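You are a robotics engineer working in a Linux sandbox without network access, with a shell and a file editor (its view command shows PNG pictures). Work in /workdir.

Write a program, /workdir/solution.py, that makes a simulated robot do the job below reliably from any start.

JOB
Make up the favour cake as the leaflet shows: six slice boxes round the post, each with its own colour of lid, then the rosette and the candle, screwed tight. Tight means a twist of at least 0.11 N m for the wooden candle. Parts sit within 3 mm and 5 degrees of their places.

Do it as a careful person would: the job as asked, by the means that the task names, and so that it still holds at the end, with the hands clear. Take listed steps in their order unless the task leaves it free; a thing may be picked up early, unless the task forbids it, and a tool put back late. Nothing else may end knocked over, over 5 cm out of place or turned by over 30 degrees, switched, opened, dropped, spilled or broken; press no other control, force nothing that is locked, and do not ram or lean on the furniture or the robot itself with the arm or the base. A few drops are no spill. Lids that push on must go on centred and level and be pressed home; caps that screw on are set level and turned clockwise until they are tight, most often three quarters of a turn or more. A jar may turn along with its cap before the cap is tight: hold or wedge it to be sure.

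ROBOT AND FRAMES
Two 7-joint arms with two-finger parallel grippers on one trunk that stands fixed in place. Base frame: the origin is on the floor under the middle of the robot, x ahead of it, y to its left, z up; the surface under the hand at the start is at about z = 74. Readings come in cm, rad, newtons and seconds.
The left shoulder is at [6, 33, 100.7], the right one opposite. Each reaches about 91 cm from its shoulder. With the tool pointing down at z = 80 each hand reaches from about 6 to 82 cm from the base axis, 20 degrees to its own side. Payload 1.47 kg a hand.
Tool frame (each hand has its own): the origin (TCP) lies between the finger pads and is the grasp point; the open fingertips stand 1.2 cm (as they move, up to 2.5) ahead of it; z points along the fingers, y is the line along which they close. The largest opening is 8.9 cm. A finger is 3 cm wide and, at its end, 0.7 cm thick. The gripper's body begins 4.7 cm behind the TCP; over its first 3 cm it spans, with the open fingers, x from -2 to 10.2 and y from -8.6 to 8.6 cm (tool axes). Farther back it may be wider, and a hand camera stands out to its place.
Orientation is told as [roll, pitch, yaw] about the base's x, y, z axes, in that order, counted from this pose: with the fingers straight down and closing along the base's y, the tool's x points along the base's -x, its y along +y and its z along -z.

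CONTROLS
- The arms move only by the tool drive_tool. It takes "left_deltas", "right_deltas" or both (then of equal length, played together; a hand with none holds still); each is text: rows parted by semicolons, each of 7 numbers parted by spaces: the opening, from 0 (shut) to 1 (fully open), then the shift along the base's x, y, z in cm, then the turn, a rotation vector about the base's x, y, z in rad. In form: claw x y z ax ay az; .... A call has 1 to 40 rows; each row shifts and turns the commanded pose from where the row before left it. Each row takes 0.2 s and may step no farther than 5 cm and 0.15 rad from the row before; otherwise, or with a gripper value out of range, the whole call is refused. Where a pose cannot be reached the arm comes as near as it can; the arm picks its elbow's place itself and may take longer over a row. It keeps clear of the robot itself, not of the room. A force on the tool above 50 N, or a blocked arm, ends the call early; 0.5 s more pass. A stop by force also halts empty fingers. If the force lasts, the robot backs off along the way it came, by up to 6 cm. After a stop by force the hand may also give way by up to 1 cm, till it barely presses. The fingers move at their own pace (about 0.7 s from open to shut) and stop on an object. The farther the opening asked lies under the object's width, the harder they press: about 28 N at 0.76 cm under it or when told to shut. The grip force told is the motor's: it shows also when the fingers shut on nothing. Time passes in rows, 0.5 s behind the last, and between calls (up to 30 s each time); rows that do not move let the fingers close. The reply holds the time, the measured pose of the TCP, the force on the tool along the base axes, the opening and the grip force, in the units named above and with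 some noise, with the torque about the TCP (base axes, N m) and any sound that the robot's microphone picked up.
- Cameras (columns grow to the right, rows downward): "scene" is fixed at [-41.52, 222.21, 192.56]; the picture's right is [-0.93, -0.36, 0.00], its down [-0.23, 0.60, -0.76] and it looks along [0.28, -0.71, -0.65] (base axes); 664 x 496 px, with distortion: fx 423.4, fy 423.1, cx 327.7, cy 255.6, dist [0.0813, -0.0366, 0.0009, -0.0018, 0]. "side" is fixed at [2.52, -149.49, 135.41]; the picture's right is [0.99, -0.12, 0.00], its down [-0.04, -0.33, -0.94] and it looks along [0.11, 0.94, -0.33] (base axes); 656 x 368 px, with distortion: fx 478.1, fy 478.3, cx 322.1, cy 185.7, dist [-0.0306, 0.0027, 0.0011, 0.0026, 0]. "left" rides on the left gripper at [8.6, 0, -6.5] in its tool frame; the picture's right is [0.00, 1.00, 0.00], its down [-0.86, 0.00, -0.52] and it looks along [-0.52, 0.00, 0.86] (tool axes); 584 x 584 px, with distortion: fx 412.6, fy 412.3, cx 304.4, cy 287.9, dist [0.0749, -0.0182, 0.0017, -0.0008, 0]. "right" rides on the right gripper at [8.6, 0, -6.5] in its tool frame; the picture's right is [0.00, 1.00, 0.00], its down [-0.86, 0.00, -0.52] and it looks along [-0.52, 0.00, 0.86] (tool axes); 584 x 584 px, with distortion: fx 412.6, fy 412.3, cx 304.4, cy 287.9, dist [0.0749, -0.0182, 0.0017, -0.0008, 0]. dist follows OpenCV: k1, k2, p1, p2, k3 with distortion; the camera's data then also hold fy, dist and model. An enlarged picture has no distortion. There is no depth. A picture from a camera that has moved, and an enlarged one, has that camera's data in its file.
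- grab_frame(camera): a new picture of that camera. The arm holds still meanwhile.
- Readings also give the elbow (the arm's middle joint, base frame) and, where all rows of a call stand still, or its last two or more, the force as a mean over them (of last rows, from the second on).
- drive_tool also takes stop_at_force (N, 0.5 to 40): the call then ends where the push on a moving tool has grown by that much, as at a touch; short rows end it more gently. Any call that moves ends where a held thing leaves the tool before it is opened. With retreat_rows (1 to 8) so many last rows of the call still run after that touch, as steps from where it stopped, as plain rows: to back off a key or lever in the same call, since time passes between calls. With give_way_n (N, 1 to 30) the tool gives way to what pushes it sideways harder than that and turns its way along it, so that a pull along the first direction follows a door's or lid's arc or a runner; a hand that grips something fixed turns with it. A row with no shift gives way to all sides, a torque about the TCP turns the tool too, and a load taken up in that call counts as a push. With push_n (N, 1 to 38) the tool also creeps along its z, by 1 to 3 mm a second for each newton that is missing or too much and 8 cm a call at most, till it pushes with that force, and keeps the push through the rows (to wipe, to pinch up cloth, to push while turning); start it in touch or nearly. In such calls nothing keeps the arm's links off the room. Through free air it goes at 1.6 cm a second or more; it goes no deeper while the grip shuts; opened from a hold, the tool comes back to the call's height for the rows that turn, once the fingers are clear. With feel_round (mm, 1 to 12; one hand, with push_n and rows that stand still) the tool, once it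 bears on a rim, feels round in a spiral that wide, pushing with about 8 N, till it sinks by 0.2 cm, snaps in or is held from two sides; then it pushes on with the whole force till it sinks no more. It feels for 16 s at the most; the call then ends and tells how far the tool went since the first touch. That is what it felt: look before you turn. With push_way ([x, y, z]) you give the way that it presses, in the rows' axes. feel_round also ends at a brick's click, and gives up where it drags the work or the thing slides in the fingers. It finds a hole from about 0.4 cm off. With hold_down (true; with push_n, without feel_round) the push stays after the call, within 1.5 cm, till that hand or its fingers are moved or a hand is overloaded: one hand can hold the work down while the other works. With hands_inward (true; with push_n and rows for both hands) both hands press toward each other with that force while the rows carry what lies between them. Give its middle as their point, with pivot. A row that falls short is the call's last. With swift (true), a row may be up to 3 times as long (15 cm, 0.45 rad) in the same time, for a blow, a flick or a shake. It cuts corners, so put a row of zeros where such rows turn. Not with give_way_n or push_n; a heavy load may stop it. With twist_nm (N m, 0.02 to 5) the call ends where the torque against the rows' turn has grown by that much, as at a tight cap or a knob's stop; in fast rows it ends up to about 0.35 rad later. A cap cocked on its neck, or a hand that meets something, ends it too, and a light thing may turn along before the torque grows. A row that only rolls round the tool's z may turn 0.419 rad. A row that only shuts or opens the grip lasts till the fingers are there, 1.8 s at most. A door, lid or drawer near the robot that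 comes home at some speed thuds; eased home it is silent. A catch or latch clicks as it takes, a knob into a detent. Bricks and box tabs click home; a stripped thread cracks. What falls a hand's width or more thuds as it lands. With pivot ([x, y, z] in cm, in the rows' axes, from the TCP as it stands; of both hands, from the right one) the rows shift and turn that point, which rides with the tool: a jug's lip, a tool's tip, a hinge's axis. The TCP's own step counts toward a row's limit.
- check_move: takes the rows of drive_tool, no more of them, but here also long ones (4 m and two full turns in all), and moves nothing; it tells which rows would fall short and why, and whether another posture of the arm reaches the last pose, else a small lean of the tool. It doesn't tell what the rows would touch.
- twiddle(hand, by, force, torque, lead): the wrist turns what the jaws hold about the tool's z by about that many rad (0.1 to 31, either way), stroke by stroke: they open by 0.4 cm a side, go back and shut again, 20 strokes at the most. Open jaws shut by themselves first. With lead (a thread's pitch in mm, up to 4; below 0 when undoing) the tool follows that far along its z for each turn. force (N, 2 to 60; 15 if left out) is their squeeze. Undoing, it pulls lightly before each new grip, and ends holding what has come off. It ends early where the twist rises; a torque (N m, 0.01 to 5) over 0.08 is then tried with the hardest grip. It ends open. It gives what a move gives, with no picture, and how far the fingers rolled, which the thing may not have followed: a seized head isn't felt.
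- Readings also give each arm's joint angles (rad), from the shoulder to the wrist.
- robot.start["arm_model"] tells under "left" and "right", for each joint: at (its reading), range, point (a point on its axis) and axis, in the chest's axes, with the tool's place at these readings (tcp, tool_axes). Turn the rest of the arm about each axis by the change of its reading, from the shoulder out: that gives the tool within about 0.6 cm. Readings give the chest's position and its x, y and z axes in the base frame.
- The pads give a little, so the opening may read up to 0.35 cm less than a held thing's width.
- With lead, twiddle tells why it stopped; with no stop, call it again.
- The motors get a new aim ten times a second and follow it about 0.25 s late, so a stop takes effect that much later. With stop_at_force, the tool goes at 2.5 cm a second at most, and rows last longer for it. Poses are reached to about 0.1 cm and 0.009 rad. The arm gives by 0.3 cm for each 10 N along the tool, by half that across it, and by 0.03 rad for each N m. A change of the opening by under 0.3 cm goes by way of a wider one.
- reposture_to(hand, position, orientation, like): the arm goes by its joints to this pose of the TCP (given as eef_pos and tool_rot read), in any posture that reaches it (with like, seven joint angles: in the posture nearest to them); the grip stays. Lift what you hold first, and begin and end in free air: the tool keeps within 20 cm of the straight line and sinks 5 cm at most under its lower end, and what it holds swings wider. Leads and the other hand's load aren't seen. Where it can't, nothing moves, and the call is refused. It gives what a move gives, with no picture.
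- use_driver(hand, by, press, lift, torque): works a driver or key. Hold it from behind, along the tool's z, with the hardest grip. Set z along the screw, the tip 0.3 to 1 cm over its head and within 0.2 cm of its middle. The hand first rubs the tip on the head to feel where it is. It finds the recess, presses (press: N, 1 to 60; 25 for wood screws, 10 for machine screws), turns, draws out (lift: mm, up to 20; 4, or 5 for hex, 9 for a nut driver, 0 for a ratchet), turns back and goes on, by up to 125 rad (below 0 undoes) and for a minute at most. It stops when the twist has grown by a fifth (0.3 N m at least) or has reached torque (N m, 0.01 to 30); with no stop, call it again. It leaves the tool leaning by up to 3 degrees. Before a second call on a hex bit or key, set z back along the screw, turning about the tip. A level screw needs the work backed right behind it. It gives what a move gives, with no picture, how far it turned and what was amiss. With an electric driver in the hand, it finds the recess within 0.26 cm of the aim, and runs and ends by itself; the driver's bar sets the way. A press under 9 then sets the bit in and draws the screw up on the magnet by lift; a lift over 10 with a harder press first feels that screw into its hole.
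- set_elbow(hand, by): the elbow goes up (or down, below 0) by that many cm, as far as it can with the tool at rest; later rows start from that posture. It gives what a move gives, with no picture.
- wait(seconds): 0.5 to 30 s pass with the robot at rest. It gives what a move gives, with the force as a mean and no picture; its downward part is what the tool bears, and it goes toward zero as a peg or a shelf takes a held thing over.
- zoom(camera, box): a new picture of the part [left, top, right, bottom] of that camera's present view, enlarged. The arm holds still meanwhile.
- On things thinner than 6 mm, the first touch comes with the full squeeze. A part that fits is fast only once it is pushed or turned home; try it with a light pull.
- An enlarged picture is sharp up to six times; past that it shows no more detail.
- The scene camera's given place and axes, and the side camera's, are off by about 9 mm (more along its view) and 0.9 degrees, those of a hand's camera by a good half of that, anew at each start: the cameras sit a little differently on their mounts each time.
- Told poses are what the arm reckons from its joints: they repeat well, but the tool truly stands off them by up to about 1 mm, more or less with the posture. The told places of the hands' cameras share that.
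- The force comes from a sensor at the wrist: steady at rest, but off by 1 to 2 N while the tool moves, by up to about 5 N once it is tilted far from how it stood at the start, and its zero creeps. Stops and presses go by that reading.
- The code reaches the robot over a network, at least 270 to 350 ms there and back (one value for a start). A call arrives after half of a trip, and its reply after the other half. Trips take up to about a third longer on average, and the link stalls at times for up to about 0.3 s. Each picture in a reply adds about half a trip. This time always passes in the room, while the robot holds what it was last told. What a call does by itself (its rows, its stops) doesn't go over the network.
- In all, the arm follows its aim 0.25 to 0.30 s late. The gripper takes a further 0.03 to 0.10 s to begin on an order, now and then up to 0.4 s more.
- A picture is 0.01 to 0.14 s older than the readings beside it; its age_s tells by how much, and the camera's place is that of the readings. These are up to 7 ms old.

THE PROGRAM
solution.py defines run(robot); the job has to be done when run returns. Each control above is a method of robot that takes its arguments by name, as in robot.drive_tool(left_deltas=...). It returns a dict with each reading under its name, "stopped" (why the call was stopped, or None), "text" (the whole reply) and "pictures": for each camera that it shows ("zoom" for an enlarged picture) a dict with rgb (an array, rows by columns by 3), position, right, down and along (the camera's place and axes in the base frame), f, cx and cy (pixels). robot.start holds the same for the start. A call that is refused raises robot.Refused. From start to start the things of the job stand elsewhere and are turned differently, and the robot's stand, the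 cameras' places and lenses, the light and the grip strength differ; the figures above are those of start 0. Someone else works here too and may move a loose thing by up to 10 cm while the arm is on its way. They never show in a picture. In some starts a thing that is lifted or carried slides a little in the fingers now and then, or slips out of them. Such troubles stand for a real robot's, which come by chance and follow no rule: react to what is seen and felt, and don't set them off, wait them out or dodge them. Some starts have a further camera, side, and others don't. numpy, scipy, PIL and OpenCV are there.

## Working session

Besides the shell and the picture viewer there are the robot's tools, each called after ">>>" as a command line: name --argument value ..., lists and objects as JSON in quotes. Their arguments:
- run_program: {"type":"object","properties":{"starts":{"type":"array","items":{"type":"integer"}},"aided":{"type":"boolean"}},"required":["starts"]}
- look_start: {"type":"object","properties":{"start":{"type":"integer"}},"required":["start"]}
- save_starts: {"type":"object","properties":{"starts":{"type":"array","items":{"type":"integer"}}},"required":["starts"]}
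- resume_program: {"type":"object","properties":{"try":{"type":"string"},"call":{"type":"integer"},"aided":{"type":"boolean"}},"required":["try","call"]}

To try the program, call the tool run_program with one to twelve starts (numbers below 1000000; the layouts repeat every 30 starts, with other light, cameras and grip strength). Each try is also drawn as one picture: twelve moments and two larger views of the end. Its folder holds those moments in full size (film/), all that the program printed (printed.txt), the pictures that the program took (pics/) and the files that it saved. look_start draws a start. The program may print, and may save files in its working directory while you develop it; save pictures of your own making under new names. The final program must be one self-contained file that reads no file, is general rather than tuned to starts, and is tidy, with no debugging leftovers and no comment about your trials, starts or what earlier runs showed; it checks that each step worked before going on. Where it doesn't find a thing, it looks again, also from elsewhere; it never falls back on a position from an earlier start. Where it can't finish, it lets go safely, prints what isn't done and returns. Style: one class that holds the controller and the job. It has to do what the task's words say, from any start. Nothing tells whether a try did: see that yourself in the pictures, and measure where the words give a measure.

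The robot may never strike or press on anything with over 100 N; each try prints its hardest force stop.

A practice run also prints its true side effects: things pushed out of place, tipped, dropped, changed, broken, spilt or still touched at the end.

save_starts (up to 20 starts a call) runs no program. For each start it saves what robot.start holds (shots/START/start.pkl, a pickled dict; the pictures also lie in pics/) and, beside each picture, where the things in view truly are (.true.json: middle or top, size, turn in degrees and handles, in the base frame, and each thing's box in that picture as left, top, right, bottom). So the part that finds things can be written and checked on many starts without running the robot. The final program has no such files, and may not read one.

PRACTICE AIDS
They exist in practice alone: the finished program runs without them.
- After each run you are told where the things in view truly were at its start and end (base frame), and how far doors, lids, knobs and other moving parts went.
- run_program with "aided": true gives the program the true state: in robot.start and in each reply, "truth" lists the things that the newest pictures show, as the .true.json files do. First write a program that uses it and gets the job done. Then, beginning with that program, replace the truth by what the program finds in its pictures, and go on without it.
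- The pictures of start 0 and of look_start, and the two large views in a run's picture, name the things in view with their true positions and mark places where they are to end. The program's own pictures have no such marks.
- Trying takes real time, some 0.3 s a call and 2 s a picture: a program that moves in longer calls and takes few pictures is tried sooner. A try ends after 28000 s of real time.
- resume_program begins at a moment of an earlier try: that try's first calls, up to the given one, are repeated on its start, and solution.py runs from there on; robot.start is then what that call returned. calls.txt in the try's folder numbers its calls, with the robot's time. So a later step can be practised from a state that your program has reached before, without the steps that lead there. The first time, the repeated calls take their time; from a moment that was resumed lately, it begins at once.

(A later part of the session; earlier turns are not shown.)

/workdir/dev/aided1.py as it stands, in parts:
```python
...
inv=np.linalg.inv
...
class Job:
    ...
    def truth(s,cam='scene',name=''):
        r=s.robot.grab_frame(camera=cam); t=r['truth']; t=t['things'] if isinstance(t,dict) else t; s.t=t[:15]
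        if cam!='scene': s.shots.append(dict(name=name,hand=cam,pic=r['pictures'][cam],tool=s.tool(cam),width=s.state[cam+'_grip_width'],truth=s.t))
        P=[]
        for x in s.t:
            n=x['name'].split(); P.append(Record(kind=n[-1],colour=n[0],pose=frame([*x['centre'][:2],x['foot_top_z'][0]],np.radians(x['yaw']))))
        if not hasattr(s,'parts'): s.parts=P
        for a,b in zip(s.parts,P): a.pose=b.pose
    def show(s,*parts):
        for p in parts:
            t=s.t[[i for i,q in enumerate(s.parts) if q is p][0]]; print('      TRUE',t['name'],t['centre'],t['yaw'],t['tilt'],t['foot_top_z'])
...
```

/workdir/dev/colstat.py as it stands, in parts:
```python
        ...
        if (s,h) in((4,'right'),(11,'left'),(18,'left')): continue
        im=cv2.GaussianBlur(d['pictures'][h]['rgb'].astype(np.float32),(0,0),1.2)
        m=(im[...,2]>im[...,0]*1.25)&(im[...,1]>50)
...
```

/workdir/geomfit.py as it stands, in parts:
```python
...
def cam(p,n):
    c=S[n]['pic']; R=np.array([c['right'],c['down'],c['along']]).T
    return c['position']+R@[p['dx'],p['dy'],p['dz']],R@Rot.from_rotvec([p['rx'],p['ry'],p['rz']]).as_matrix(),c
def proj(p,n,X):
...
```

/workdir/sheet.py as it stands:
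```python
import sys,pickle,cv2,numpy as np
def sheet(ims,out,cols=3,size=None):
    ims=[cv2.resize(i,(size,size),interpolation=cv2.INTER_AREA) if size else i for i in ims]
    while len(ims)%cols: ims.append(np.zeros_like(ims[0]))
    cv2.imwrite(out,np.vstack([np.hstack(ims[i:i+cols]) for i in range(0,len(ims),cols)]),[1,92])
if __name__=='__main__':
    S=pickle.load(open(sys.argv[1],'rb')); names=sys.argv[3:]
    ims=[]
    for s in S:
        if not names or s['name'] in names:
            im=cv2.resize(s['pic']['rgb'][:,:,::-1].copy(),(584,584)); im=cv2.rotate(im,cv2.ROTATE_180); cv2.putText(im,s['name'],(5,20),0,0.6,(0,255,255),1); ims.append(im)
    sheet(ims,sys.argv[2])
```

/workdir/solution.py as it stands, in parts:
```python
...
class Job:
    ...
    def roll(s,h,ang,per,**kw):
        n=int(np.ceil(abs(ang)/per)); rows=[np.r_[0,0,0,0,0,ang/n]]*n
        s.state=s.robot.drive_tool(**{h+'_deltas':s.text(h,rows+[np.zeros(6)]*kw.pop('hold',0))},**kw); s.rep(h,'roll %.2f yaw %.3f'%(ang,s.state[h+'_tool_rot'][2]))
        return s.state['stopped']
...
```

```bash
mkdir -p /workdir/dev/src; cd /workdir/dev/src; cat > a_head.py <<'E'
"""Make up the favour cake: six slice boxes, their lids, the rosette and the candle.

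Lengths are in cm and angles in rad. A pose is a 4x4 matrix in the base frame. A part's own frame
lies in the middle of its underside, and a slice's x points from its tip to its back wall. Parts
are found and measured by laying their known shapes over the hand cameras' pictures.
"""
from functools import lru_cache
from itertools import product
from types import SimpleNamespace as Record

import cv2
import numpy as np
from numpy.linalg import inv, norm
from scipy.optimize import least_squares
from scipy.spatial.transform import Rotation

# The robot.
HANDS = ("left", "right")
SIDE = {"left": 1, "right": -1}
SHOULDER = {"left": np.array([6, 33, 100.7]), "right": np.array([6, -33, 100.7])}
TOOL_DOWN = np.diag([-1.0, 1.0, -1.0])
CAMERA_PLACE = np.array([8.6, 0, -6.5])
CAMERA_TILT = 0.543
FULL_OPENING = 8.9
FINGER = ((0, 0.7), (1, 0.7), (1.6, 1.3), (2.8, 1.3), (3.8, 2), (5, 2), (6, 3.2), (7.5, 4.2))

# The leaflet: the colours anticlockwise from above, and the pockets in the order they are filled.
COLOURS = ("pink", "cream", "brown")
POCKET_ORDER = (1, 2, 0, 3, 4, 5)
SEAT = {"box": (4.75, 0, 0.8), "lid": (0, 0, 3.4), "rosette": (0, 0, 5.7), "candle": (0, 0, 7.8)}
STOCK = [(kind, colour, 2) for kind in ("box", "lid") for colour in COLOURS] + [
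    ("rosette", None, 1), ("candle", None, 1)]
SLICE_MIDDLE = 0.787
THREAD_PITCH_MM = 1.25
TIGHT_NM = 0.11

# The width that the fingers hold of each part, and the opening with which they come to it.
HELD_WIDTH = {"box": 0.55, "lid": 1.7, "rosette": 2.35, "candle": 2.0}
OPEN_WIDTH = {"box": 2.2, "lid": 3.6, "rosette": 4.2, "candle": 4.0}

# Colours of the surfaces, lit from above; "own" stands for a slice's colour.
PALETTE = {
    "cloth": (91, 116, 140), "white": (215, 215, 215), "grey": (100, 100, 98),
    "pink": (215, 155, 173), "cream": (225, 216, 182), "brown": (115, 85, 72),
    "gold": (205, 173, 86), "bore": (90, 65, 25), "flame": (200, 148, 42), "red": (175, 38, 44),
    "wax": (98, 155, 208), "steel": (150, 150, 155), "black": (30, 30, 30), "own": (190, 155, 140)}
SURFACE = {name: index for index, name in enumerate(PALETTE)}
RGB = np.array(list(PALETTE.values()), np.float32)

# The map of the table: the corner, the size of a cell and the number of cells.
MAP_CORNER, MAP_CELL, MAP_SHAPE = np.array([0.0, -90.0]), 1.0, (120, 180)


def turn(vector):
    return Rotation.from_rotvec(vector).as_matrix()


def frame(place=(0, 0, 0), yaw=0.0, rotation=None):
    pose = np.eye(4)
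    pose[:3, 3] = place
    pose[:3, :3] = turn([0, 0, yaw]) if rotation is None else rotation
    return pose


def pose_of(twist):
    return frame(twist[:3], rotation=turn(twist[3:]))


def twist_of(pose):
    return np.r_[pose[:3, 3], Rotation.from_matrix(pose[:3, :3]).as_rotvec()]


def apply(pose, points):
    return np.asarray(points) @ pose[:3, :3].T + pose[:3, 3]


def raised(pose, height):
    return frame((0, 0, height)) @ pose


def heading(pose):
    return np.arctan2(pose[1, 0], pose[0, 0])


def tilt(pose):
    return np.arccos(np.clip(pose[2, 2], -1, 1))


def wrap(angle):
    return (angle + np.pi) % (2 * np.pi) - np.pi


def unit(vectors):
    return vectors / (norm(vectors, axis=-1, keepdims=True) + 1e-12)


def pointing(yaw, lean):
    """The tool's axes when it leans in the plane of its camera and is then turned by yaw."""
    return turn([0, 0, yaw]) @ turn([0, lean, 0]) @ TOOL_DOWN


def fingertip(width):
    """How far the fingertips stand ahead of the TCP at an opening."""
    return np.sqrt(5.5 ** 2 - (width / 2 - 0.89) ** 2) - 3.0


def tone(rgb):
    """Two colour ratios, which shading leaves alone, and a small measure of brightness."""
    logs = np.log(rgb + 4)
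    return np.stack([logs[..., 0] - logs[..., 1], logs[..., 2] - logs[..., 1],
                     logs.sum(-1) / 12], -1)


def outline(angles, offsets=0.0, centre=0.0, lobes=1.0):
    """A polygon given by its sides, with the way in which its corners move as it is grown."""
    normals = np.c_[np.cos(angles), np.sin(angles)]
    offsets = offsets + centre * normals[:, 0]
    meet = inv(np.stack([normals, np.roll(normals, -1, 0)], 1))
    corners = np.einsum("nij,nj->ni", meet, np.c_[offsets, np.roll(offsets, -1)])
    return Record(normals=normals, offsets=offsets, corners=corners,
                  growth=meet.sum(2) * np.reshape(lobes, (-1, 1)))


def around(count):
    return np.arange(count) * 2 * np.pi / count


SLICE = outline(np.radians([0, 120, 180, 240]), np.array([3.4, 2.22, 3.4, 2.22]))
HEXAGON, ROUND, KNOB = outline(around(6)), outline(around(20)), outline(around(14), centre=1.0)
LOBED = outline(around(48), lobes=np.tile([1, 0.984, 0.945, 0.984], 12))

# Each part as outlines swept through rings of (growth, height, surface up to the next ring).
SHAPES = {
    "box": [(SLICE, [(0, 0, "own"), (0, 3.4, "own"), (-0.28, 3.4, "white"), (-0.28, 4.2, "white"),
                     (-0.43, 4.4, "white"), (-0.54, 4.4, "grey"), (-0.54, 0.35, "grey")])],
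    "lid": [(SLICE, [(-0.2, 1.2, "own"), (-0.2, 0, "own"), (0, 0, "own"), (0, 1.5, "own")]),
            (KNOB, [(0.55, 1.5, "red"), (0.84, 1.85, "red"), (0.84, 2.85, "red"),
                    (0.6, 3.2, "red")])],
    "rosette": [(LOBED, [(2.7, 0, "gold"), (2.7, 0.3, "gold")]),
                (ROUND, [(1.2, 0.3, "gold"), (1.2, 1.4, "gold"), (0.45, 1.4, "bore"),
                         (0.45, 0.35, "bore")])],
    "candle": [(ROUND, [(0.99, 0, "wax"), (0.99, 4.4, "wax"), (0.8, 4.6, "wax")]),
               (ROUND, [(0.2, 4.6, "flame"), (0.43, 5.3, "flame"), (0.3, 5.9, "flame"),
                        (0.05, 6.6, "flame")])],
    "board": [(HEXAGON, [(8.95, 0, "gold"), (8.95, 1.65, "gold"), (8.5, 1.65, "gold"),
                         (8.25, 1.3, "gold"), (8.25, 0.8, "white")]),
              (HEXAGON, [(1.25, 0.8, "white"), (1.25, 5.3, "white"), (1.05, 5.7, "white")]),
              (ROUND, [(0.4, 5.7, "steel"), (0.4, 8.1, "steel")])]}

# The room that each part takes up, as prisms of (outline, inner growth, outer growth, height).
BULK = {
    "box": [(SLICE, -0.54, 0, 4.4), (SLICE, -9, 0, 0.4)],
    "lid": [(SLICE, -9, 0, 1.5), (KNOB, -9, 0.85, 3.2)],
    "rosette": [(ROUND, -9, 2.7, 0.3), (ROUND, -9, 1.2, 1.4)],
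    "candle": [(ROUND, -9, 1.0, 4.6), (ROUND, -9, 0.45, 6.6)],
    "board": [(HEXAGON, 8.25, 8.95, 1.65), (HEXAGON, -9, 8.95, 0.8), (HEXAGON, -9, 1.25, 5.7),
              (ROUND, -9, 0.4, 8.1)]}

# The turns at which a part is looked for, and its point that stands out from the cloth.
TURNS = {"box": around(24), "lid": around(24), "rosette": [0], "candle": [0],
         "board": around(36)[:6]}
MARK = {"box": (SLICE_MIDDLE, 0, 2.5), "lid": (SLICE_MIDDLE, 0, 1.2), "rosette": (0, 0, 0.3),
        "candle": (0, 0, 5.4), "board": (0, 0, 1)}


def mesh_of(sweeps):
    """Faces and edges of solids, each given as rings of corners and the surface of each band."""
    quads, normals, surfaces, ends, sides = [], [], [], [], []
    for rings, bands in sweeps:
        caps = [np.broadcast_to(ring.mean(0), ring.shape) for ring in (rings[0], rings[-1])]
        grid = np.array([caps[0], *rings, caps[1]])
        ahead = np.roll(grid, -1, 1)
        index = sum(map(len, quads)) + np.arange(grid[1:, :, 0].size).reshape(len(grid) - 1, -1)
        quads.append(np.stack([grid[:-1], ahead[:-1], ahead[1:], grid[1:]], 2).reshape(-1, 4, 3))
        normals.append(unit(np.cross(ahead[1:] - grid[:-1], grid[1:] - ahead[:-1])).reshape(-1, 3))
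        surfaces.append(np.repeat([SURFACE[band] for band in bands[:1] + bands], grid.shape[1]))
        ends += [np.stack([grid[1:-1], ahead[1:-1]], 2), np.stack([grid[1:-2], grid[2:-1]], 2)]
        sides += [np.stack([index[:-1], index[1:]], 2),
                  np.stack([index[1:-1], np.roll(index[1:-1], 1, 1)], 2)]
    quads, normals, surfaces = (np.concatenate(rows) for rows in (quads, normals, surfaces))
    ends = np.concatenate([end.reshape(-1, 2, 3) for end in ends])
    sides = np.concatenate([side.reshape(-1, 2) for side in sides])
    sharp = ((normals[sides].prod(1).sum(1) < 0.75)
             | (surfaces[sides[:, 0]] != surfaces[sides[:, 1]]))
    corners = quads.reshape(-1, 3)
    centre = (corners.min(0) + corners.max(0)) / 2
    along = [start + np.linspace(0, 1, int(norm(end - start) / 0.6) + 2)[:, None] * (end - start)
             for start, end in ends]
    along = np.concatenate(along)
    points = along[np.unique(np.round(along / 0.6), axis=0, return_index=True)[1]]
    return Record(quads=quads, normals=normals, surfaces=surfaces, ends=ends, sides=sides,
                  sharp=sharp, centre=centre, radius=norm(corners - centre, axis=1).max(),
                  corners=np.unique(corners, axis=0), points=points)


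@lru_cache(None)
def part_mesh(kind):
    return mesh_of([([np.c_[shape.corners + size * shape.growth, np.full(len(shape.corners), z)]
                      for size, z, _ in rings], [surface for _, _, surface in rings])
                    for shape, rings in SHAPES[kind]])


@lru_cache(None)
def finger_mesh(width):
    """The two fingers in the tool's frame, a little oversize, to tell what they hide."""
    sweeps = []
    for side in (1, -1):
        rings = [side * np.array([[1.7, -0.1, 0], [1.7, thick + 0.2, 0], [-1.7, thick + 0.2, 0],
                                  [-1.7, -0.1, 0]])
                 + [0, side * width / 2, fingertip(width) + 0.15 - back]
                 for back, thick in FINGER[::-1]]
        sweeps.append((rings, ["black"] * len(rings)))
    return mesh_of(sweeps)


@lru_cache(None)
def hand_points(width):
    """Points on the fingers, the gripper's body, the wrist and the camera, in the tool's frame."""
    fingers = [(x, side * (width / 2 + y), fingertip(width) - back) for back, thick in FINGER
               for x in (-1.55, -0.8, 0, 0.8, 1.55) for y in (0, thick) for side in (1, -1)]
    body = [(x, y, z) for z, half in ((-4.7, 2.8), (-9, 3.5), (-15, 4.5), (-22, 5.5))
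            for x in (-half, 0, half) for y in (-5.5, -2.5, 0, 2.5, 5.5)]
    camera = [(x, y, z) for x, z in ((7.3, -7), (9.8, -5.6), (11.2, -8), (9, -9.5), (6, -10.5))
              for y in (-1.4, 1.4)]
    return np.array(fingers + body + camera)


def new_part(kind, pose, colour=None):
    return Record(kind=kind, colour=colour, pose=pose, mesh=part_mesh(kind), seat=None)


def shifted(parts, motion):
    """Copies of the parts, moved together."""
    return [Record(**{**vars(part), "pose": motion @ part.pose}) for part in parts]


def middle(part):
    return apply(part.pose, part.mesh.centre)


def distance(part, points):
    """How far each point is from a part; below zero inside it."""
    local = apply(inv(part.pose), points)
    gaps = []
    for shape, inner, outer, height in BULK[part.kind]:
        size = (local[:, :2] @ shape.normals.T - shape.offsets).max(1)
        gaps.append(np.max([inner - size, size - outer, local[:, 2] - height, -local[:, 2]], 0))
    return np.min(gaps, 0)


E
cat > b_init.py <<'E'
class CakeMaker:
    """The controller of both arms, and the job."""

    def __init__(self, robot):
        self.robot = robot
        self.state = robot.start
        self.random = np.random.default_rng(0)
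        self.opening = {hand: FULL_OPENING for hand in HANDS}
        self.camera_error = {hand: np.eye(4) for hand in HANDS}
        self.colour_gain = {}
        self.table = 74.0
        self.heights = np.zeros(MAP_SHAPE)
        self.free = np.zeros(MAP_SHAPE, bool)
        self.survey = []
        self.cake = []
        self.loose = []
        self.held = None
        self.hand = None

E
cat > c_vision.py <<'E'
    # ---------------------------------------------------------------- pictures

    def look(self):
        """Take a picture with the working hand's camera, free of distortion and colour cast."""
        hand = self.hand
        self.state = self.robot.grab_frame(camera=hand)
        picture = self.state["pictures"][hand]
        focal, centre = 1.05 * picture["f"], np.array([picture["cx"], picture["cy"]])
        lens, ideal = (np.array([[fx, 0, centre[0]], [0, fy, centre[1]], [0, 0, 1]]) for fx, fy in
                       ((picture["f"], picture.get("fy", picture["f"])), (focal, focal)))
        rgb = cv2.undistort(picture["rgb"], lens, np.array(picture.get("dist", np.zeros(5))),
                            None, ideal).astype(np.float32)
        glare = rgb.max(2) > 249
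        cloth = rgb[(rgb[..., 2] > 1.25 * rgb[..., 0]) & (rgb[..., 2] > rgb[..., 1])
                    & (rgb[..., 1] > 60)]
        if len(cloth) > 0.3 * glare.size or hand not in self.colour_gain:
            cast = np.median(tone(cloth), 0) - tone(RGB[0]) if len(cloth) else np.zeros(3)
            self.colour_gain[hand] = np.exp(-np.array([cast[0], 0, cast[1]], np.float32))
        axes = np.array([picture["right"], picture["down"], picture["along"]]).T
        told = frame(picture["position"], rotation=Rotation.from_matrix(axes).as_matrix())
        fingers = Record(kind="fingers", colour=None, pose=self.tool(),
                         mesh=finger_mesh(round(self.width(), 1)))
        return Record(hand=hand, told=told, focal=focal, centre=centre, fingers=fingers,
                      rgb=cv2.GaussianBlur(rgb * self.colour_gain[hand], (0, 0), 0.6),
                      glare=glare, size=np.array(glare.shape[::-1]), likeness=None)

    def camera(self, view):
        return view.told @ self.camera_error[view.hand]

    def project(self, view, points):
        local = apply(inv(self.camera(view)), points)
        depth = np.maximum(local[..., 2:], 0.1)
        return view.centre + view.focal * local[..., :2] / depth, depth[..., 0]

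    def rays(self, view, pixels):
        flat = (pixels - view.centre) / view.focal
        return np.c_[flat, np.ones(len(flat))] @ self.camera(view)[:3, :3].T

    def spot_at(self, view, pixel, height):
        """The point seen at a pixel if it lies at this height."""
        eye, ray = self.camera(view)[:3, 3], self.rays(view, np.array([pixel]))[0]
        return eye + ray * (height - eye[2]) / min(ray[2], -0.05)

    @staticmethod
    def within(view, pixels, margin=3):
        return ((pixels >= margin) & (pixels < view.size - 1 - margin)).all(-1)

    def cast(self, view, pixels, parts):
        """What these parts would show at each pixel: depth, surface, colour and which part."""
        eye, rays = self.camera(view)[:3, 3], self.rays(view, pixels)
        depth, owner = np.full(len(rays), np.inf), np.full(len(rays), -1)
        surface, upward = np.zeros(len(rays), int), np.ones(len(rays))
        directions = unit(rays)
        for number, part in enumerate(parts):
            mesh, toward = part.mesh, middle(part) - eye
            near = np.flatnonzero(toward @ toward - (directions @ toward) ** 2 < mesh.radius ** 2)
            quads = mesh.quads - apply(inv(part.pose), eye)
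            levels = (quads[:, 0] * mesh.normals).sum(1)
            front = np.flatnonzero(levels < 0)
            if not len(near) or not len(front):
                continue
            local = rays[near] @ part.pose[:3, :3]
            walls = np.cross(quads[front], np.roll(quads[front], -1, 1))
            inside = np.all([local @ walls[:, side].T <= 1e-9 for side in range(4)], 0)
            reach = levels[front] / np.minimum(local @ mesh.normals[front].T, -1e-9)
            reach = np.where(inside, reach, np.inf)
            nearer = reach.min(1) < depth[near]
            hit, face = near[nearer], front[reach.argmin(1)[nearer]]
            depth[hit], owner[hit] = reach.min(1)[nearer], number
            surface[hit] = np.where(mesh.surfaces[face] == SURFACE["own"],
                                    SURFACE[part.colour or "own"], mesh.surfaces[face])
            upward[hit] = mesh.normals[face] @ part.pose[2, :3]
        colour = RGB[surface] * (0.65 + 0.35 * upward[:, None])
        return Record(depth=depth, owner=owner, surface=surface, colour=colour)

    @staticmethod
    def likeness(view):
        """How well each pixel of the picture, at half size, suits each surface (0 to 1)."""
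        if view.likeness is None:
            rgb = cv2.blur(view.rgb, (2, 2))[::2, ::2]
            seen, known = tone(rgb)[..., None, :2], tone(RGB)[:, :2]
            leeway = 0.045 + 0.22 * norm(known, axis=1) + 2.5 / (rgb.mean(2)[..., None] + 10)
            leeway[..., [SURFACE["cloth"], SURFACE["wax"]]] -= 0.04
            leeway[..., SURFACE["grey"]] += 0.05
            like = np.exp(-0.5 * ((seen - known) ** 2).sum(-1) / leeway ** 2)
            like[..., RGB.max(1) > 140] *= np.clip(rgb.max(2)[..., None] / 25 - 1.4, 0, 1)
            like[view.glare[::2, ::2, None] & (RGB[:, 0] > 200) & (like < 0.7)] = 0.7
            like[..., SURFACE["own"]] = like[..., [SURFACE[name] for name in COLOURS]].max(-1)
            view.likeness = like.astype(np.float32)
        return view.likeness

    def stencil(self, view, group, cells=30):
        """A grid of pixels over a group of parts and a rim round it, with what each would show."""
        corners = np.concatenate([apply(part.pose, part.mesh.corners) for part in group])
        pixels = self.project(view, corners)[0]
        step = np.sqrt(np.ptp(pixels, axis=0).prod()) / cells
        grid = np.stack(np.meshgrid(*(np.arange(low - 2 * step, high + 2.5 * step, step) for
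                                      low, high in zip(pixels.min(0), pixels.max(0)))), -1)
        shown = self.cast(view, grid.reshape(-1, 2), group)
        covered = (shown.owner >= 0).reshape(grid.shape[:2]).astype(np.uint8)
        keep = cv2.dilate(covered, np.ones((5, 5), np.uint8)).ravel() > 0
        return grid.reshape(-1, 2)[keep], shown.surface[keep], shown.depth[keep]

    @staticmethod
    def shares(surfaces):
        """Weights that let the small surfaces of a part count beside its large ones."""
        weights = np.bincount(surfaces)[surfaces] ** -0.5
        return weights / weights.sum()

    def appraise(self, view, group, others):
        """What share of a group is in sight, and how well the colours there suit it."""
        pixels, surfaces, depth = self.stencil(view, group)
        rest = self.cast(view, pixels, others + [view.fingers])
        body = np.isfinite(depth)
        seen = body & self.within(view, pixels) & (rest.depth > depth)
        if seen.sum() < 10:
            return 0.0, 0.0
        x, y = (pixels[seen] / 2).astype(int).T
        suits = self.likeness(view)[y, x, surfaces[seen]]
        return seen.sum() / body.sum(), float(suits @ self.shares(surfaces[seen]))

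    def colour_of(self, view, part, others):
        """A slice's colour by the hue of its coloured faces; None if too little of them shows."""
        if part.kind not in ("box", "lid"):
            return None
        pixels, surfaces, depth = self.stencil(view, [new_part(part.kind, part.pose)], 50)
        own = ((surfaces == SURFACE["own"]) & self.within(view, pixels)
               & (self.cast(view, pixels, others + [view.fingers]).depth > depth))
        x, y = pixels[own].astype(int).T
        tints = tone(view.rgb[y, x])[:, :2]
        tints = tints[tints @ unit(np.array([1.0, -0.8])) > 0.03]
        if len(tints) < 20:
            return None
        return max(COLOURS, key=lambda name: unit(tone(RGB[SURFACE[name]])[:2]) @ tints.mean(0))

    # ---------------------------------------------------------------- measuring

    def edges(self, view, group, others, count):
        """Points on a group's visible edges, each with the change of colour expected across it."""
        eye, ends = self.camera(view)[:3, 3], []
        for part in group:
            mesh = part.mesh
            toward = apply(inv(part.pose), eye) - mesh.quads[:, 0]
            facing = ((toward * mesh.normals).sum(1) > 0)[mesh.sides].sum(1)
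            ends.append(apply(part.pose, mesh.ends[(facing == 1) | (facing == 2) & mesh.sharp]))
        ends = np.concatenate(ends)
        runs = np.diff(self.project(view, ends)[0], axis=1)[:, 0]
        lengths = norm(runs, axis=1)
        totals = np.cumsum(lengths)
        marks = np.arange(1, totals[-1], np.clip(totals[-1] / count, 2.5, 12))
        which = np.searchsorted(totals, marks)
        share = ((totals[which] - marks) / lengths[which])[:, None]
        points = ends[which, 0] * share + ends[which, 1] * (1 - share)
        pixels, depth = self.project(view, points)
        across = unit(runs[which]) @ [[0, 1], [-1, 0]]
        scene = group + others + [view.fingers]
        keep = self.within(view, pixels, 6)
        keep[keep] = self.cast(view, pixels[keep], scene).depth > depth[keep] - 0.1
        points, pixels, depth, across = points[keep], pixels[keep], depth[keep], across[keep]
        left, right = (self.cast(view, pixels + side * across, scene) for side in (-1.6, 1.6))
        change = tone(right.colour) - tone(left.colour)
        keep = (norm(change, axis=1) > 0.07) & (np.maximum(left.owner, right.owner) < len(scene) - 1)
        return Record(points=points[keep], pixels=pixels[keep], depth=depth[keep],
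                      across=across[keep], change=change[keep])

    @staticmethod
    def crossings(view, edges, reach):
        """The edges in the picture beside each expected one: their offsets and how well they suit."""
        steps = np.arange(-reach - 3, reach + 4)
        lines = edges.pixels[:, None] + steps[:, None] * edges.across[:, None]
        along = edges.across[:, None] @ np.array([[0, 1.2], [-1.2, 0]])
        rgb = np.mean([cv2.remap(view.rgb, (lines + side * along).astype(np.float32), None,
                                 cv2.INTER_LINEAR, borderMode=cv2.BORDER_REPLICATE)
                       for side in (-1, 0, 1)], 0)
        slope = norm(rgb[:, 4:-2] - rgb[:, 2:-4], axis=2)
        slope = np.pad(slope, ((0, 0), (1, 1)), constant_values=np.inf)
        before, peak, after = slope[:, :-2], slope[:, 1:-1], slope[:, 2:]
        tones = tone(rgb)
        change = tones[:, 5:-1] - tones[:, 1:-5]
        expected = edges.change[:, None]
        suits = (np.clip(2 * (unit(change) * unit(expected)).sum(2) - 0.4, 0, 1)
                 * np.clip(norm(change, axis=2) / (0.3 * norm(expected, axis=2) + 0.03), 0, 1)
                 * ((peak > before) & (peak >= after)) * np.clip(peak / 10, 0, 1))
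        with np.errstate(invalid="ignore", divide="ignore"):
            offsets = steps[3:-3] + np.nan_to_num((after - before) / (4 * peak - 2 * after - 2 * before))
        best = np.argsort(-suits, 1)[:, :2 + reach // 5]
        return np.take_along_axis(offsets, best, 1), np.take_along_axis(suits, best, 1)

    def best_shift(self, effect, offsets, suits, reach):
        """Search among the likely motions for the one that puts most edges on their crossings."""
        trials = np.r_[np.zeros((1, 6)), 1.2 * self.random.standard_normal((1500, 6))]
        rows, steps = np.arange(len(effect)), np.arange(-reach - 1, reach + 2)
        for blur in np.geomspace(max(reach / 5, 1.6), 1.2, 5):
            table = (suits[:, None] * np.exp(-0.5 * ((steps[:, None] - offsets[:, None]) / blur) ** 2))
            table = table.max(2) * (np.abs(steps) <= reach)
            columns = np.clip(np.rint(trials @ effect.T).astype(int) + reach + 1, 0, len(steps) - 1)
            scores = 80 * table[rows, columns].mean(1) - 0.5 * (trials ** 2).sum(1)
            best = trials[np.argsort(-scores)[:40]]
            stiffness = 2 * np.eye(6) + 6 * effect.T @ effect / len(effect) / blur ** 2
            jitter = self.random.standard_normal((1200, 6)) @ np.linalg.cholesky(inv(stiffness)).T
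            trials = np.r_[best, np.tile(best, (30, 1)) + jitter]
        return best[0]

    def fit(self, view, group, others, axes, doubt):
        """Move a rigid group of parts till its edges lie on those in the picture.

        doubt tells how far it may be off along and about the given axes. The result holds the
        motion, the share of edges found, the share in sight and how well the colours suit.
        """
        camera, doubt = self.camera(view), np.array(doubt, float)
        amount, support = np.zeros(6), 0.0
        for stage in range(3):
            motion = axes @ pose_of(amount * doubt) @ inv(axes)
            edges = self.edges(view, shifted(group, motion), others, 300 + 100 * len(group))
            if len(edges.points) < 12:
                return Record(motion=motion, support=0.0, seen=0.0, suits=0.0, score=0.0)
            sideways = np.c_[edges.across, -((edges.pixels - view.centre) * edges.across).sum(1)
                             / view.focal] @ camera[:3, :3].T * (view.focal / edges.depth[:, None])
            lever = edges.points - (motion @ axes)[:3, 3]
            effect = np.c_[sideways @ axes[:3, :3], np.cross(lever, sideways) @ axes[:3, :3]] * doubt
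            reach = int(np.clip(2.5 * np.percentile(norm(effect, axis=1), 80), 5, 45)) if stage == 0 else 5
            offsets, suits = self.crossings(view, edges, reach)
            step = self.best_shift(effect, offsets, suits, reach) if stage == 0 else np.zeros(6)
            for blur in (2.0, 1.5, 1.2, 1.2):
                weights = suits * np.exp(-0.5 * ((offsets - (effect @ step)[:, None]) / blur) ** 2)
                target = offsets[np.arange(len(offsets)), weights.argmax(1)]
                weights = weights.max(1)
                pull = effect.T * weights * 40 / len(weights)
                step = np.linalg.solve(pull @ effect + np.eye(6), pull @ target - amount)
            amount, support = amount + step, float(weights.mean())
        motion = axes @ pose_of(amount * doubt) @ inv(axes)
        seen, suits = self.appraise(view, shifted(group, motion), others)
        return Record(motion=motion, support=support, seen=seen, suits=suits,
                      score=np.sqrt(support * suits))

    def fit_resting(self, view, group, others, shift, swing):
        """Fit parts that rest on something and may have been shifted and turned there."""
        return self.fit(view, group, others, frame(middle(group[0])),
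                        (shift, shift, 0.03, 0.003, 0.003, swing))

    def fit_turned(self, view, part, others, shift, swing):
        """Fit a resting part; a slice is tried with each of its corners as the blunt one."""
        centre = frame((SLICE_MIDDLE, 0, 0))
        fits = []
        for angle in around(3 if part.kind in ("box", "lid") else 1):
            twin = part.pose @ centre @ frame(yaw=angle) @ inv(centre) @ inv(part.pose)
            fits.append(self.fit_resting(view, shifted([part], twin), others, shift, swing))
            fits[-1].motion = fits[-1].motion @ twin
            if not angle:
                if fits[0].score < 0.35:
                    break
                part, first, shift, swing = shifted([part], fits[0].motion)[0], fits[0].motion, 0.08, 0.02
            else:
                fits[-1].motion = fits[-1].motion @ first
        return max(fits, key=lambda fit: fit.support)

    # ---------------------------------------------------------------- finding

    def known(self, *without):
        """The parts whose places are known."""
        parts = self.cake + self.loose + ([self.held] if self.held else [])
        return [part for part in parts if not any(part is other for other in without)]

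    def covered(self, view, parts):
        """Which pixels of the picture, at half size, show these parts or lie next to them."""
        x, y = np.meshgrid(*(np.arange(2, size, 6) for size in view.size))
        hit = self.cast(view, np.c_[x.ravel(), y.ravel()].astype(float), parts).owner >= 0
        mask = cv2.dilate(hit.reshape(x.shape).astype(np.uint8), np.ones((3, 3), np.uint8))
        return np.repeat(np.repeat(mask, 3, 0), 3, 1)[:(view.size[1] + 1) // 2, :(view.size[0] + 1) // 2] > 0

    def foreign(self, view):
        """Which pixels of the picture, at half size, show something other than the cloth."""
        like = self.likeness(view)
        mask = ((like[..., SURFACE["cloth"]] < 0.08) & (like[..., SURFACE["wax"]] < 0.3)).astype(np.uint8)
        return cv2.morphologyEx(mask, cv2.MORPH_CLOSE, np.ones((3, 3), np.uint8)) > 0

    def match_at(self, view, seed, like, group, turns):
        """The best way to lay a group of parts on the picture near a pixel: score and motion."""
        lead = group[0]
        mark = apply(lead.pose, MARK[lead.kind])
        spot = self.spot_at(view, seed, mark[2])
        span = (0.5 if lead.kind == "candle" else 0.45 * lead.mesh.radius) * view.focal / self.project(view, spot)[1]
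        shifts = np.array(list(product(np.linspace(-span, span, 11), repeat=2)))
        best = (0.0, None)
        for yaw in turns:
            pixels, surfaces, _ = self.stencil(view, shifted(group, frame(spot, yaw) @ frame(-mark)), 18)
            x, y = np.clip((pixels + shifts[:, None]) / 2 + 1, 0, np.array(like.shape[1::-1]) - 1).astype(int).T
            scores = self.shares(surfaces) @ like[y, x, surfaces[:, None]]
            if scores.max() > best[0]:
                place = self.spot_at(view, seed + shifts[scores.argmax()], mark[2])
                best = (scores.max(), frame(place, yaw) @ frame(-mark))
        return best

    def discover(self, view, models, others):
        """Yield (group, fit) for whatever in the picture is one of the models and is not known."""
        others = list(others)
        unknown = self.covered(view, others + [view.fingers])
        like = np.where(unknown[..., None], 0.45, self.likeness(view))
        like = np.pad(like, ((1, 1), (1, 1), (0, 0)), constant_values=0.45)
        blobs = (self.foreign(view) & ~unknown).astype(np.uint8)
        thickest = 1.15 * max(group[0].mesh.radius for group, _ in models)
        for _ in range(40):
            depth = cv2.distanceTransform(blobs, cv2.DIST_L2, 5)
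            y, x = np.unravel_index(depth.argmax(), depth.shape)
            seed = np.array([2.0 * x, 2.0 * y])
            scale = view.focal / 2 / self.project(view, self.spot_at(view, seed, self.table))[1]
            if depth[y, x] < max(1.5, 0.02 * thickest * scale):
                return
            found = []
            for group, turns in models if depth[y, x] < thickest * scale else []:
                score, motion = self.match_at(view, seed, like, group, turns)
                if score > 0.55:
                    found.append(self.confirm(view, shifted(group, motion), others))
            group, fit = max(found, key=lambda pair: pair[1].score, default=(None, None))
            cv2.circle(blobs, (int(x), int(y)), int(1.3 * depth[y, x] + 0.8 * scale), 0, -1)
            if fit and fit.score > 0.62 and fit.seen > 0.6:
                others += group
                blobs[self.covered(view, group)] = 0
                yield group, fit

    def confirm(self, view, group, others):
        """Measure a group that has been roughly matched, and tell the colour of a new slice."""
        lead = group[0]
        lead.colour = lead.colour or self.colour_of(view, lead, others)
        if lead.kind == "board":
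            fit = self.fit_resting(view, group, others, 0.7, 0.07)
        else:
            fit = self.fit_turned(view, lead, others, 0.35, 0.12)
        group = shifted(group, fit.motion)
        group[0].colour = self.colour_of(view, group[0], others)
        return group, fit

E
cd /workdir; cat > dev/off.py <<'E'
import sys,pickle,time,numpy as np,cv2,types
sys.path.insert(0,'/workdir')
from sheet import sheet
def load(parts=None):
    import glob
    src=''.join(open(f).read() for f in sorted(glob.glob('/workdir/dev/src/[a-y]_*.py')))
    m=types.ModuleType('sol'); open('/tmp/sol_all.py','w').write(src); exec(compile(src,'/tmp/sol_all.py','exec'),m.__dict__); return m
M=load()
class Fake:
    start={}
    def grab_frame(s,camera): return {'pictures':{camera:s.shot['pic']}}
class Off(M.CakeMaker):
    def tool(s,hand=None): return s.robot.shot['tool']
    def width(s): return s.robot.shot['width']
    def view(s,shot): s.robot.shot=shot; s.hand=shot['hand']; return s.look()
def truth_parts(t):
    P=[]
    for x in t[:15]:
        n=x['name'].split(); k=n[-1]
        P.append(M.new_part(k,M.frame([*x['centre'][:2],x['foot_top_z'][0]],np.radians(x['yaw'])),n[0] if k in('box','lid') else None)); P[-1].tilt=x['tilt']
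    return P
def draw(j,v,groups,others=(),im=None,col=(0,255,0),z=1):
    if im is None: im=cv2.resize(np.clip(v.rgb[:,:,::-1],0,255).astype(np.uint8),None,fx=z,fy=z,interpolation=cv2.INTER_CUBIC)
    for g in groups:
        e=j.edges(v,g,list(others),1500)
        for p in e.pixels: 
            q=((p+.5)*z-.5).round().astype(int); im[q[1],q[0]]=col
    return im
E
cat > /tmp/t1.py <<'E'
import sys; sys.path.insert(0,'/workdir/dev')
from off import *
S=pickle.load(open('/workdir/runs/006_start0/shots.pkl','rb'))
j=Off(Fake()); ims=[]
for i in range(8):
    v=j.view(S[i]); t=time.time(); L=j.likeness(v); f=j.foreign(v); t1=time.time()
    T=truth_parts(S[i]['truth']); G=[]
    b=M.new_part('board',M.frame((0,0,74)))
    for g,fit in j.discover(v,[([b],M.TURNS['board'])],[]): G.append((g,fit))
    t2=time.time()
    for g,fit in j.discover(v,[([M.new_part(k,M.frame((0,0,74)))],M.TURNS[k]) for k in('box','lid','rosette','candle')],[g[0] for g,_ in G]): G.append((g,fit))
    print('view',i,'%.2f %.2f %.2f'%(t1-t,t2-t1,time.time()-t2))
    for g,fit in G:
        p=g[0]; q=min(T,key=lambda q:np.linalg.norm(q.pose[:2,3]-p.pose[:2,3])); d=M.twist_of(np.linalg.inv(q.pose)@p.pose)
        print('  ',p.kind,p.colour,'|',q.kind,q.colour,(p.pose[:3,3]-q.pose[:3,3]).round(2),'%.1f'%np.degrees(d[5]),'sup %.2f suits %.2f seen %.2f'%(fit.support,fit.suits,fit.seen))
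    im=draw(j,v,[g for g,_ in G]); 
    c=cv2.findContours(cv2.resize(f.astype(np.uint8),(584,584),interpolation=0),1,1)[0]
    if len(sys.argv)>1: cv2.drawContours(im,c,-1,(0,0,255),1)
    ims.append(im)
sheet(ims[:6],'/workdir/view/a.jpg',3)
E
python /tmp/t1.py c
```

```text
Traceback (most recent call last):
  File "/tmp/t1.py", line 9, in <module>
    for g,fit in j.discover(v,[([b],M.TURNS['board'])],[]): G.append((g,fit))
                 ~~~~~~~~~~^^^^^^^^^^^^^^^^^^^^^^^^^^^^^^^
  File "/tmp/sol_all.py", line 567, in discover
    like = np.where(unknown[..., None], 0.45, self.likeness(view))
ValueError: operands could not be broadcast together with shapes (291,291,1) () (292,292,14) 
```

View /workdir/view/a.jpg

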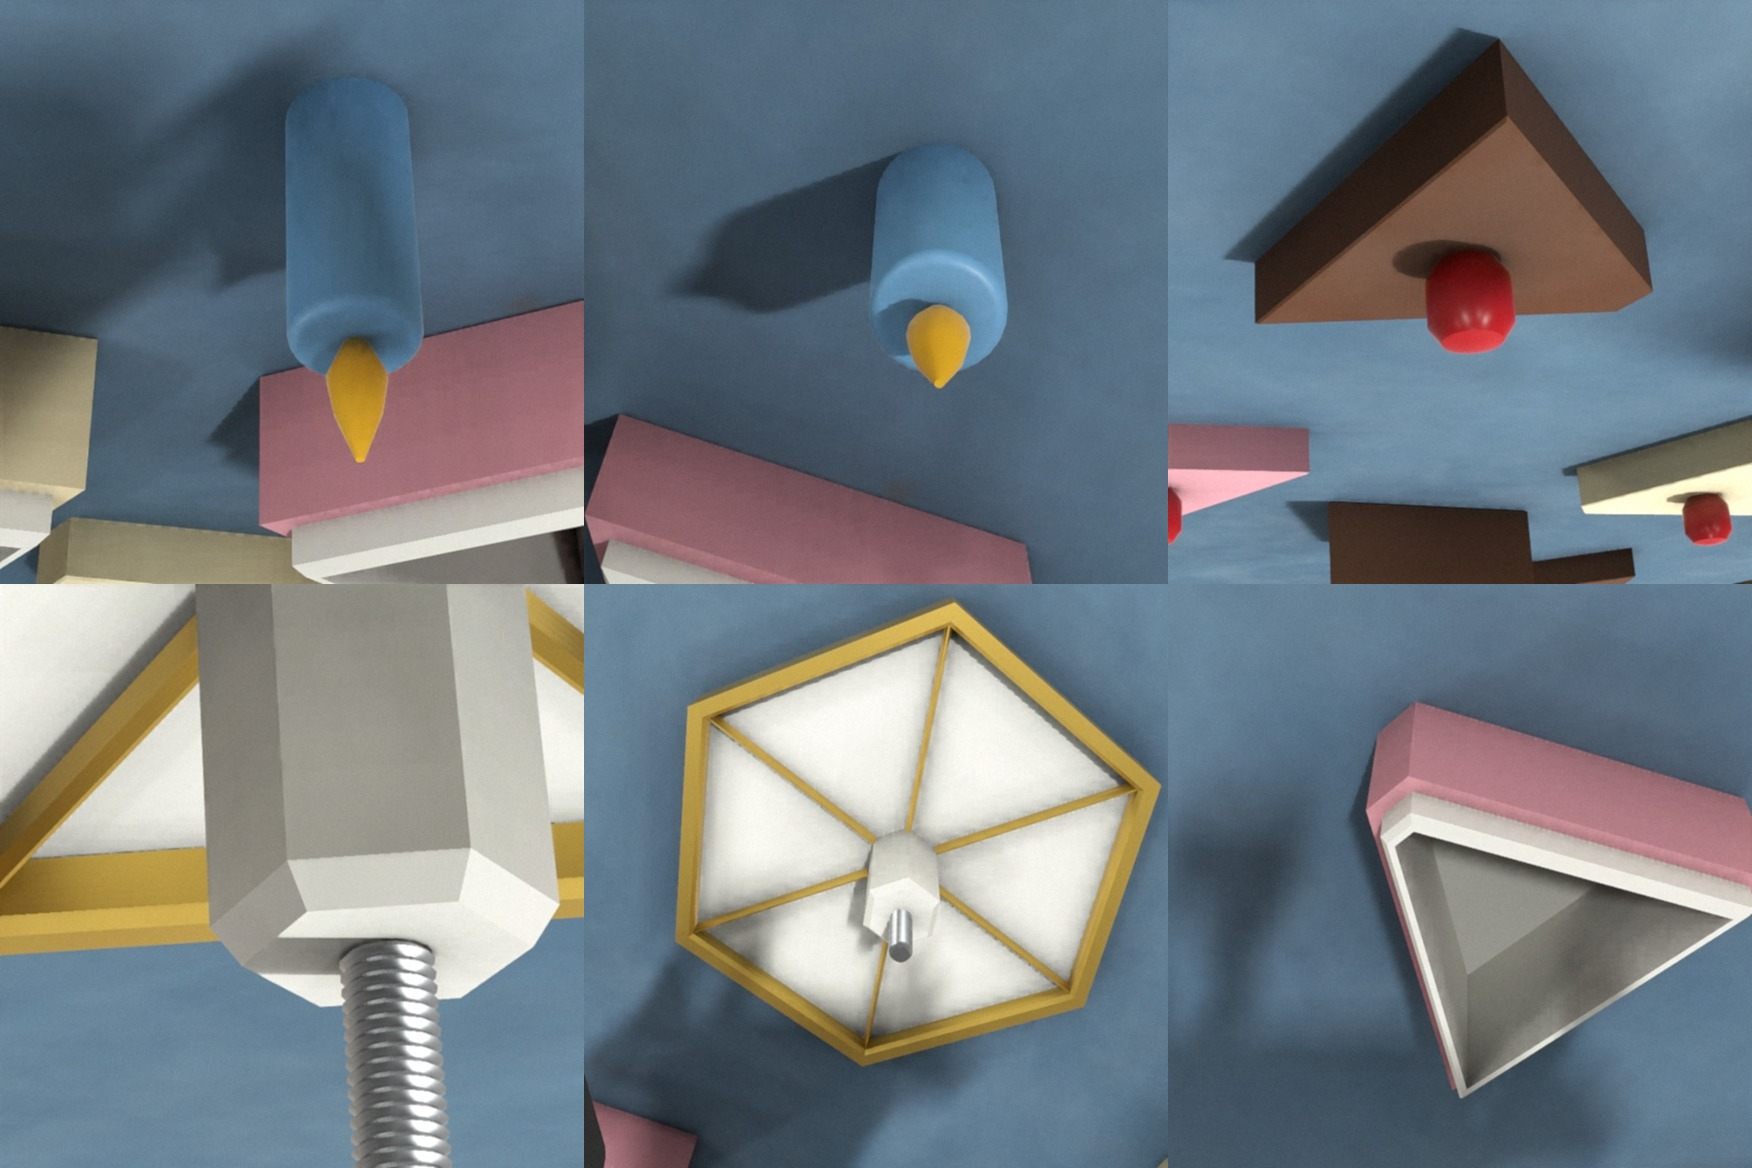

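```bash
cd /workdir; python - <<'E'
import re
p='dev/src/c_vision.py'; s=open(p).read()
a=s.index("        x, y = np.meshgrid(*(np.arange(2, size, 6)"); b=s.index("    def foreign")
s=s[:a]+'''        x, y = np.meshgrid(*(np.linspace(2, size - 3, size // 6) for size in view.size))
        hit = self.cast(view, np.c_[x.ravel(), y.ravel()], parts).owner >= 0
        mask = cv2.dilate(hit.reshape(x.shape).astype(np.uint8), np.ones((3, 3), np.uint8))
        return cv2.resize(mask, self.likeness(view).shape[1::-1]) > 0

'''+s[b:]
open(p,'w').write(s)
E
python /tmp/t1.py c
```

```text
view 0 0.11 0.52 2.76
   box brown | box brown [ 0.37  0.11 -0.  ] -0.3 sup 0.53 suits 0.83 seen 1.00
   lid cream | lid cream [ 0.23  0.24 -0.01] -0.1 sup 0.92 suits 0.80 seen 1.00
view 1 0.07 0.29 2.04
   box brown | box brown [ 0.57  0.16 -0.01] -0.5 sup 0.57 suits 0.80 seen 1.00
   lid brown | lid brown [ 0.44  0.1  -0.01] 0.1 sup 0.90 suits 0.81 seen 1.00
   lid cream | lid cream [ 0.46  0.27 -0.  ] -0.3 sup 0.90 suits 0.75 seen 0.72
view 2 0.05 0.28 2.73
   box brown | box brown [ 0.51  0.09 -0.01] -0.1 sup 0.53 suits 0.83 seen 0.93
   lid pink | lid pink [ 0.48  0.1  -0.  ] -0.0 sup 0.77 suits 0.79 seen 1.00
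   rosette None | rosette None [ 0.43  0.11 -0.  ] 108.3 sup 0.71 suits 0.84 seen 1.00
view 3 0.07 0.52 2.98
   lid pink | lid pink [ 0.18  0.04 -0.01] 0.1 sup 0.91 suits 0.85 seen 1.00
   lid cream | lid cream [ 0.28 -0.07 -0.01] -0.2 sup 0.91 suits 0.71 seen 1.00
   lid brown | lid brown [ 0.41  0.11 -0.01] 0.4 sup 0.92 suits 0.81 seen 1.00
view 4 0.06 0.37 2.54
   box cream | box cream [ 0.43 -1.15  0.  ] 0.6 sup 0.60 suits 0.90 seen 1.00
   box pink | box pink [ 0.17 -1.04 -0.  ] 0.4 sup 0.57 suits 0.74 seen 1.00
   candle None | candle None [ 0.21 -0.86  0.  ] 77.6 sup 0.70 suits 0.62 seen 1.00
view 5 0.07 0.60 3.88
   box cream | box cream [-0.16 -1.36  0.  ] -0.2 sup 0.62 suits 0.86 seen 0.99
   box pink | box pink [-0.03 -1.04  0.  ] 0.9 sup 0.69 suits 0.73 seen 1.00
   lid pink | lid pink [ 0.06 -0.93  0.  ] 0.5 sup 0.89 suits 0.85 seen 1.00
   lid cream | lid cream [ 0.05 -1.28  0.02] 0.6 sup 0.61 suits 0.84 seen 1.00
view 6 0.06 0.32 2.11
   box cream | box cream [ 0.08 -1.13 -0.  ] 0.2 sup 0.56 suits 0.84 seen 1.00
view 7 0.07 0.32 1.64
   board None | board None [ 0.21 -1.33  0.01] 60.1 sup 0.52 suits 0.79 seen 1.00
   lid pink | lid pink [-0.18 -1.01 -0.  ] 1.1 sup 0.92 suits 0.81 seen 1.00
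   lid brown | lid brown [-0.07 -1.09 -0.  ] 0.9 sup 0.96 suits 0.68 seen 1.00
```

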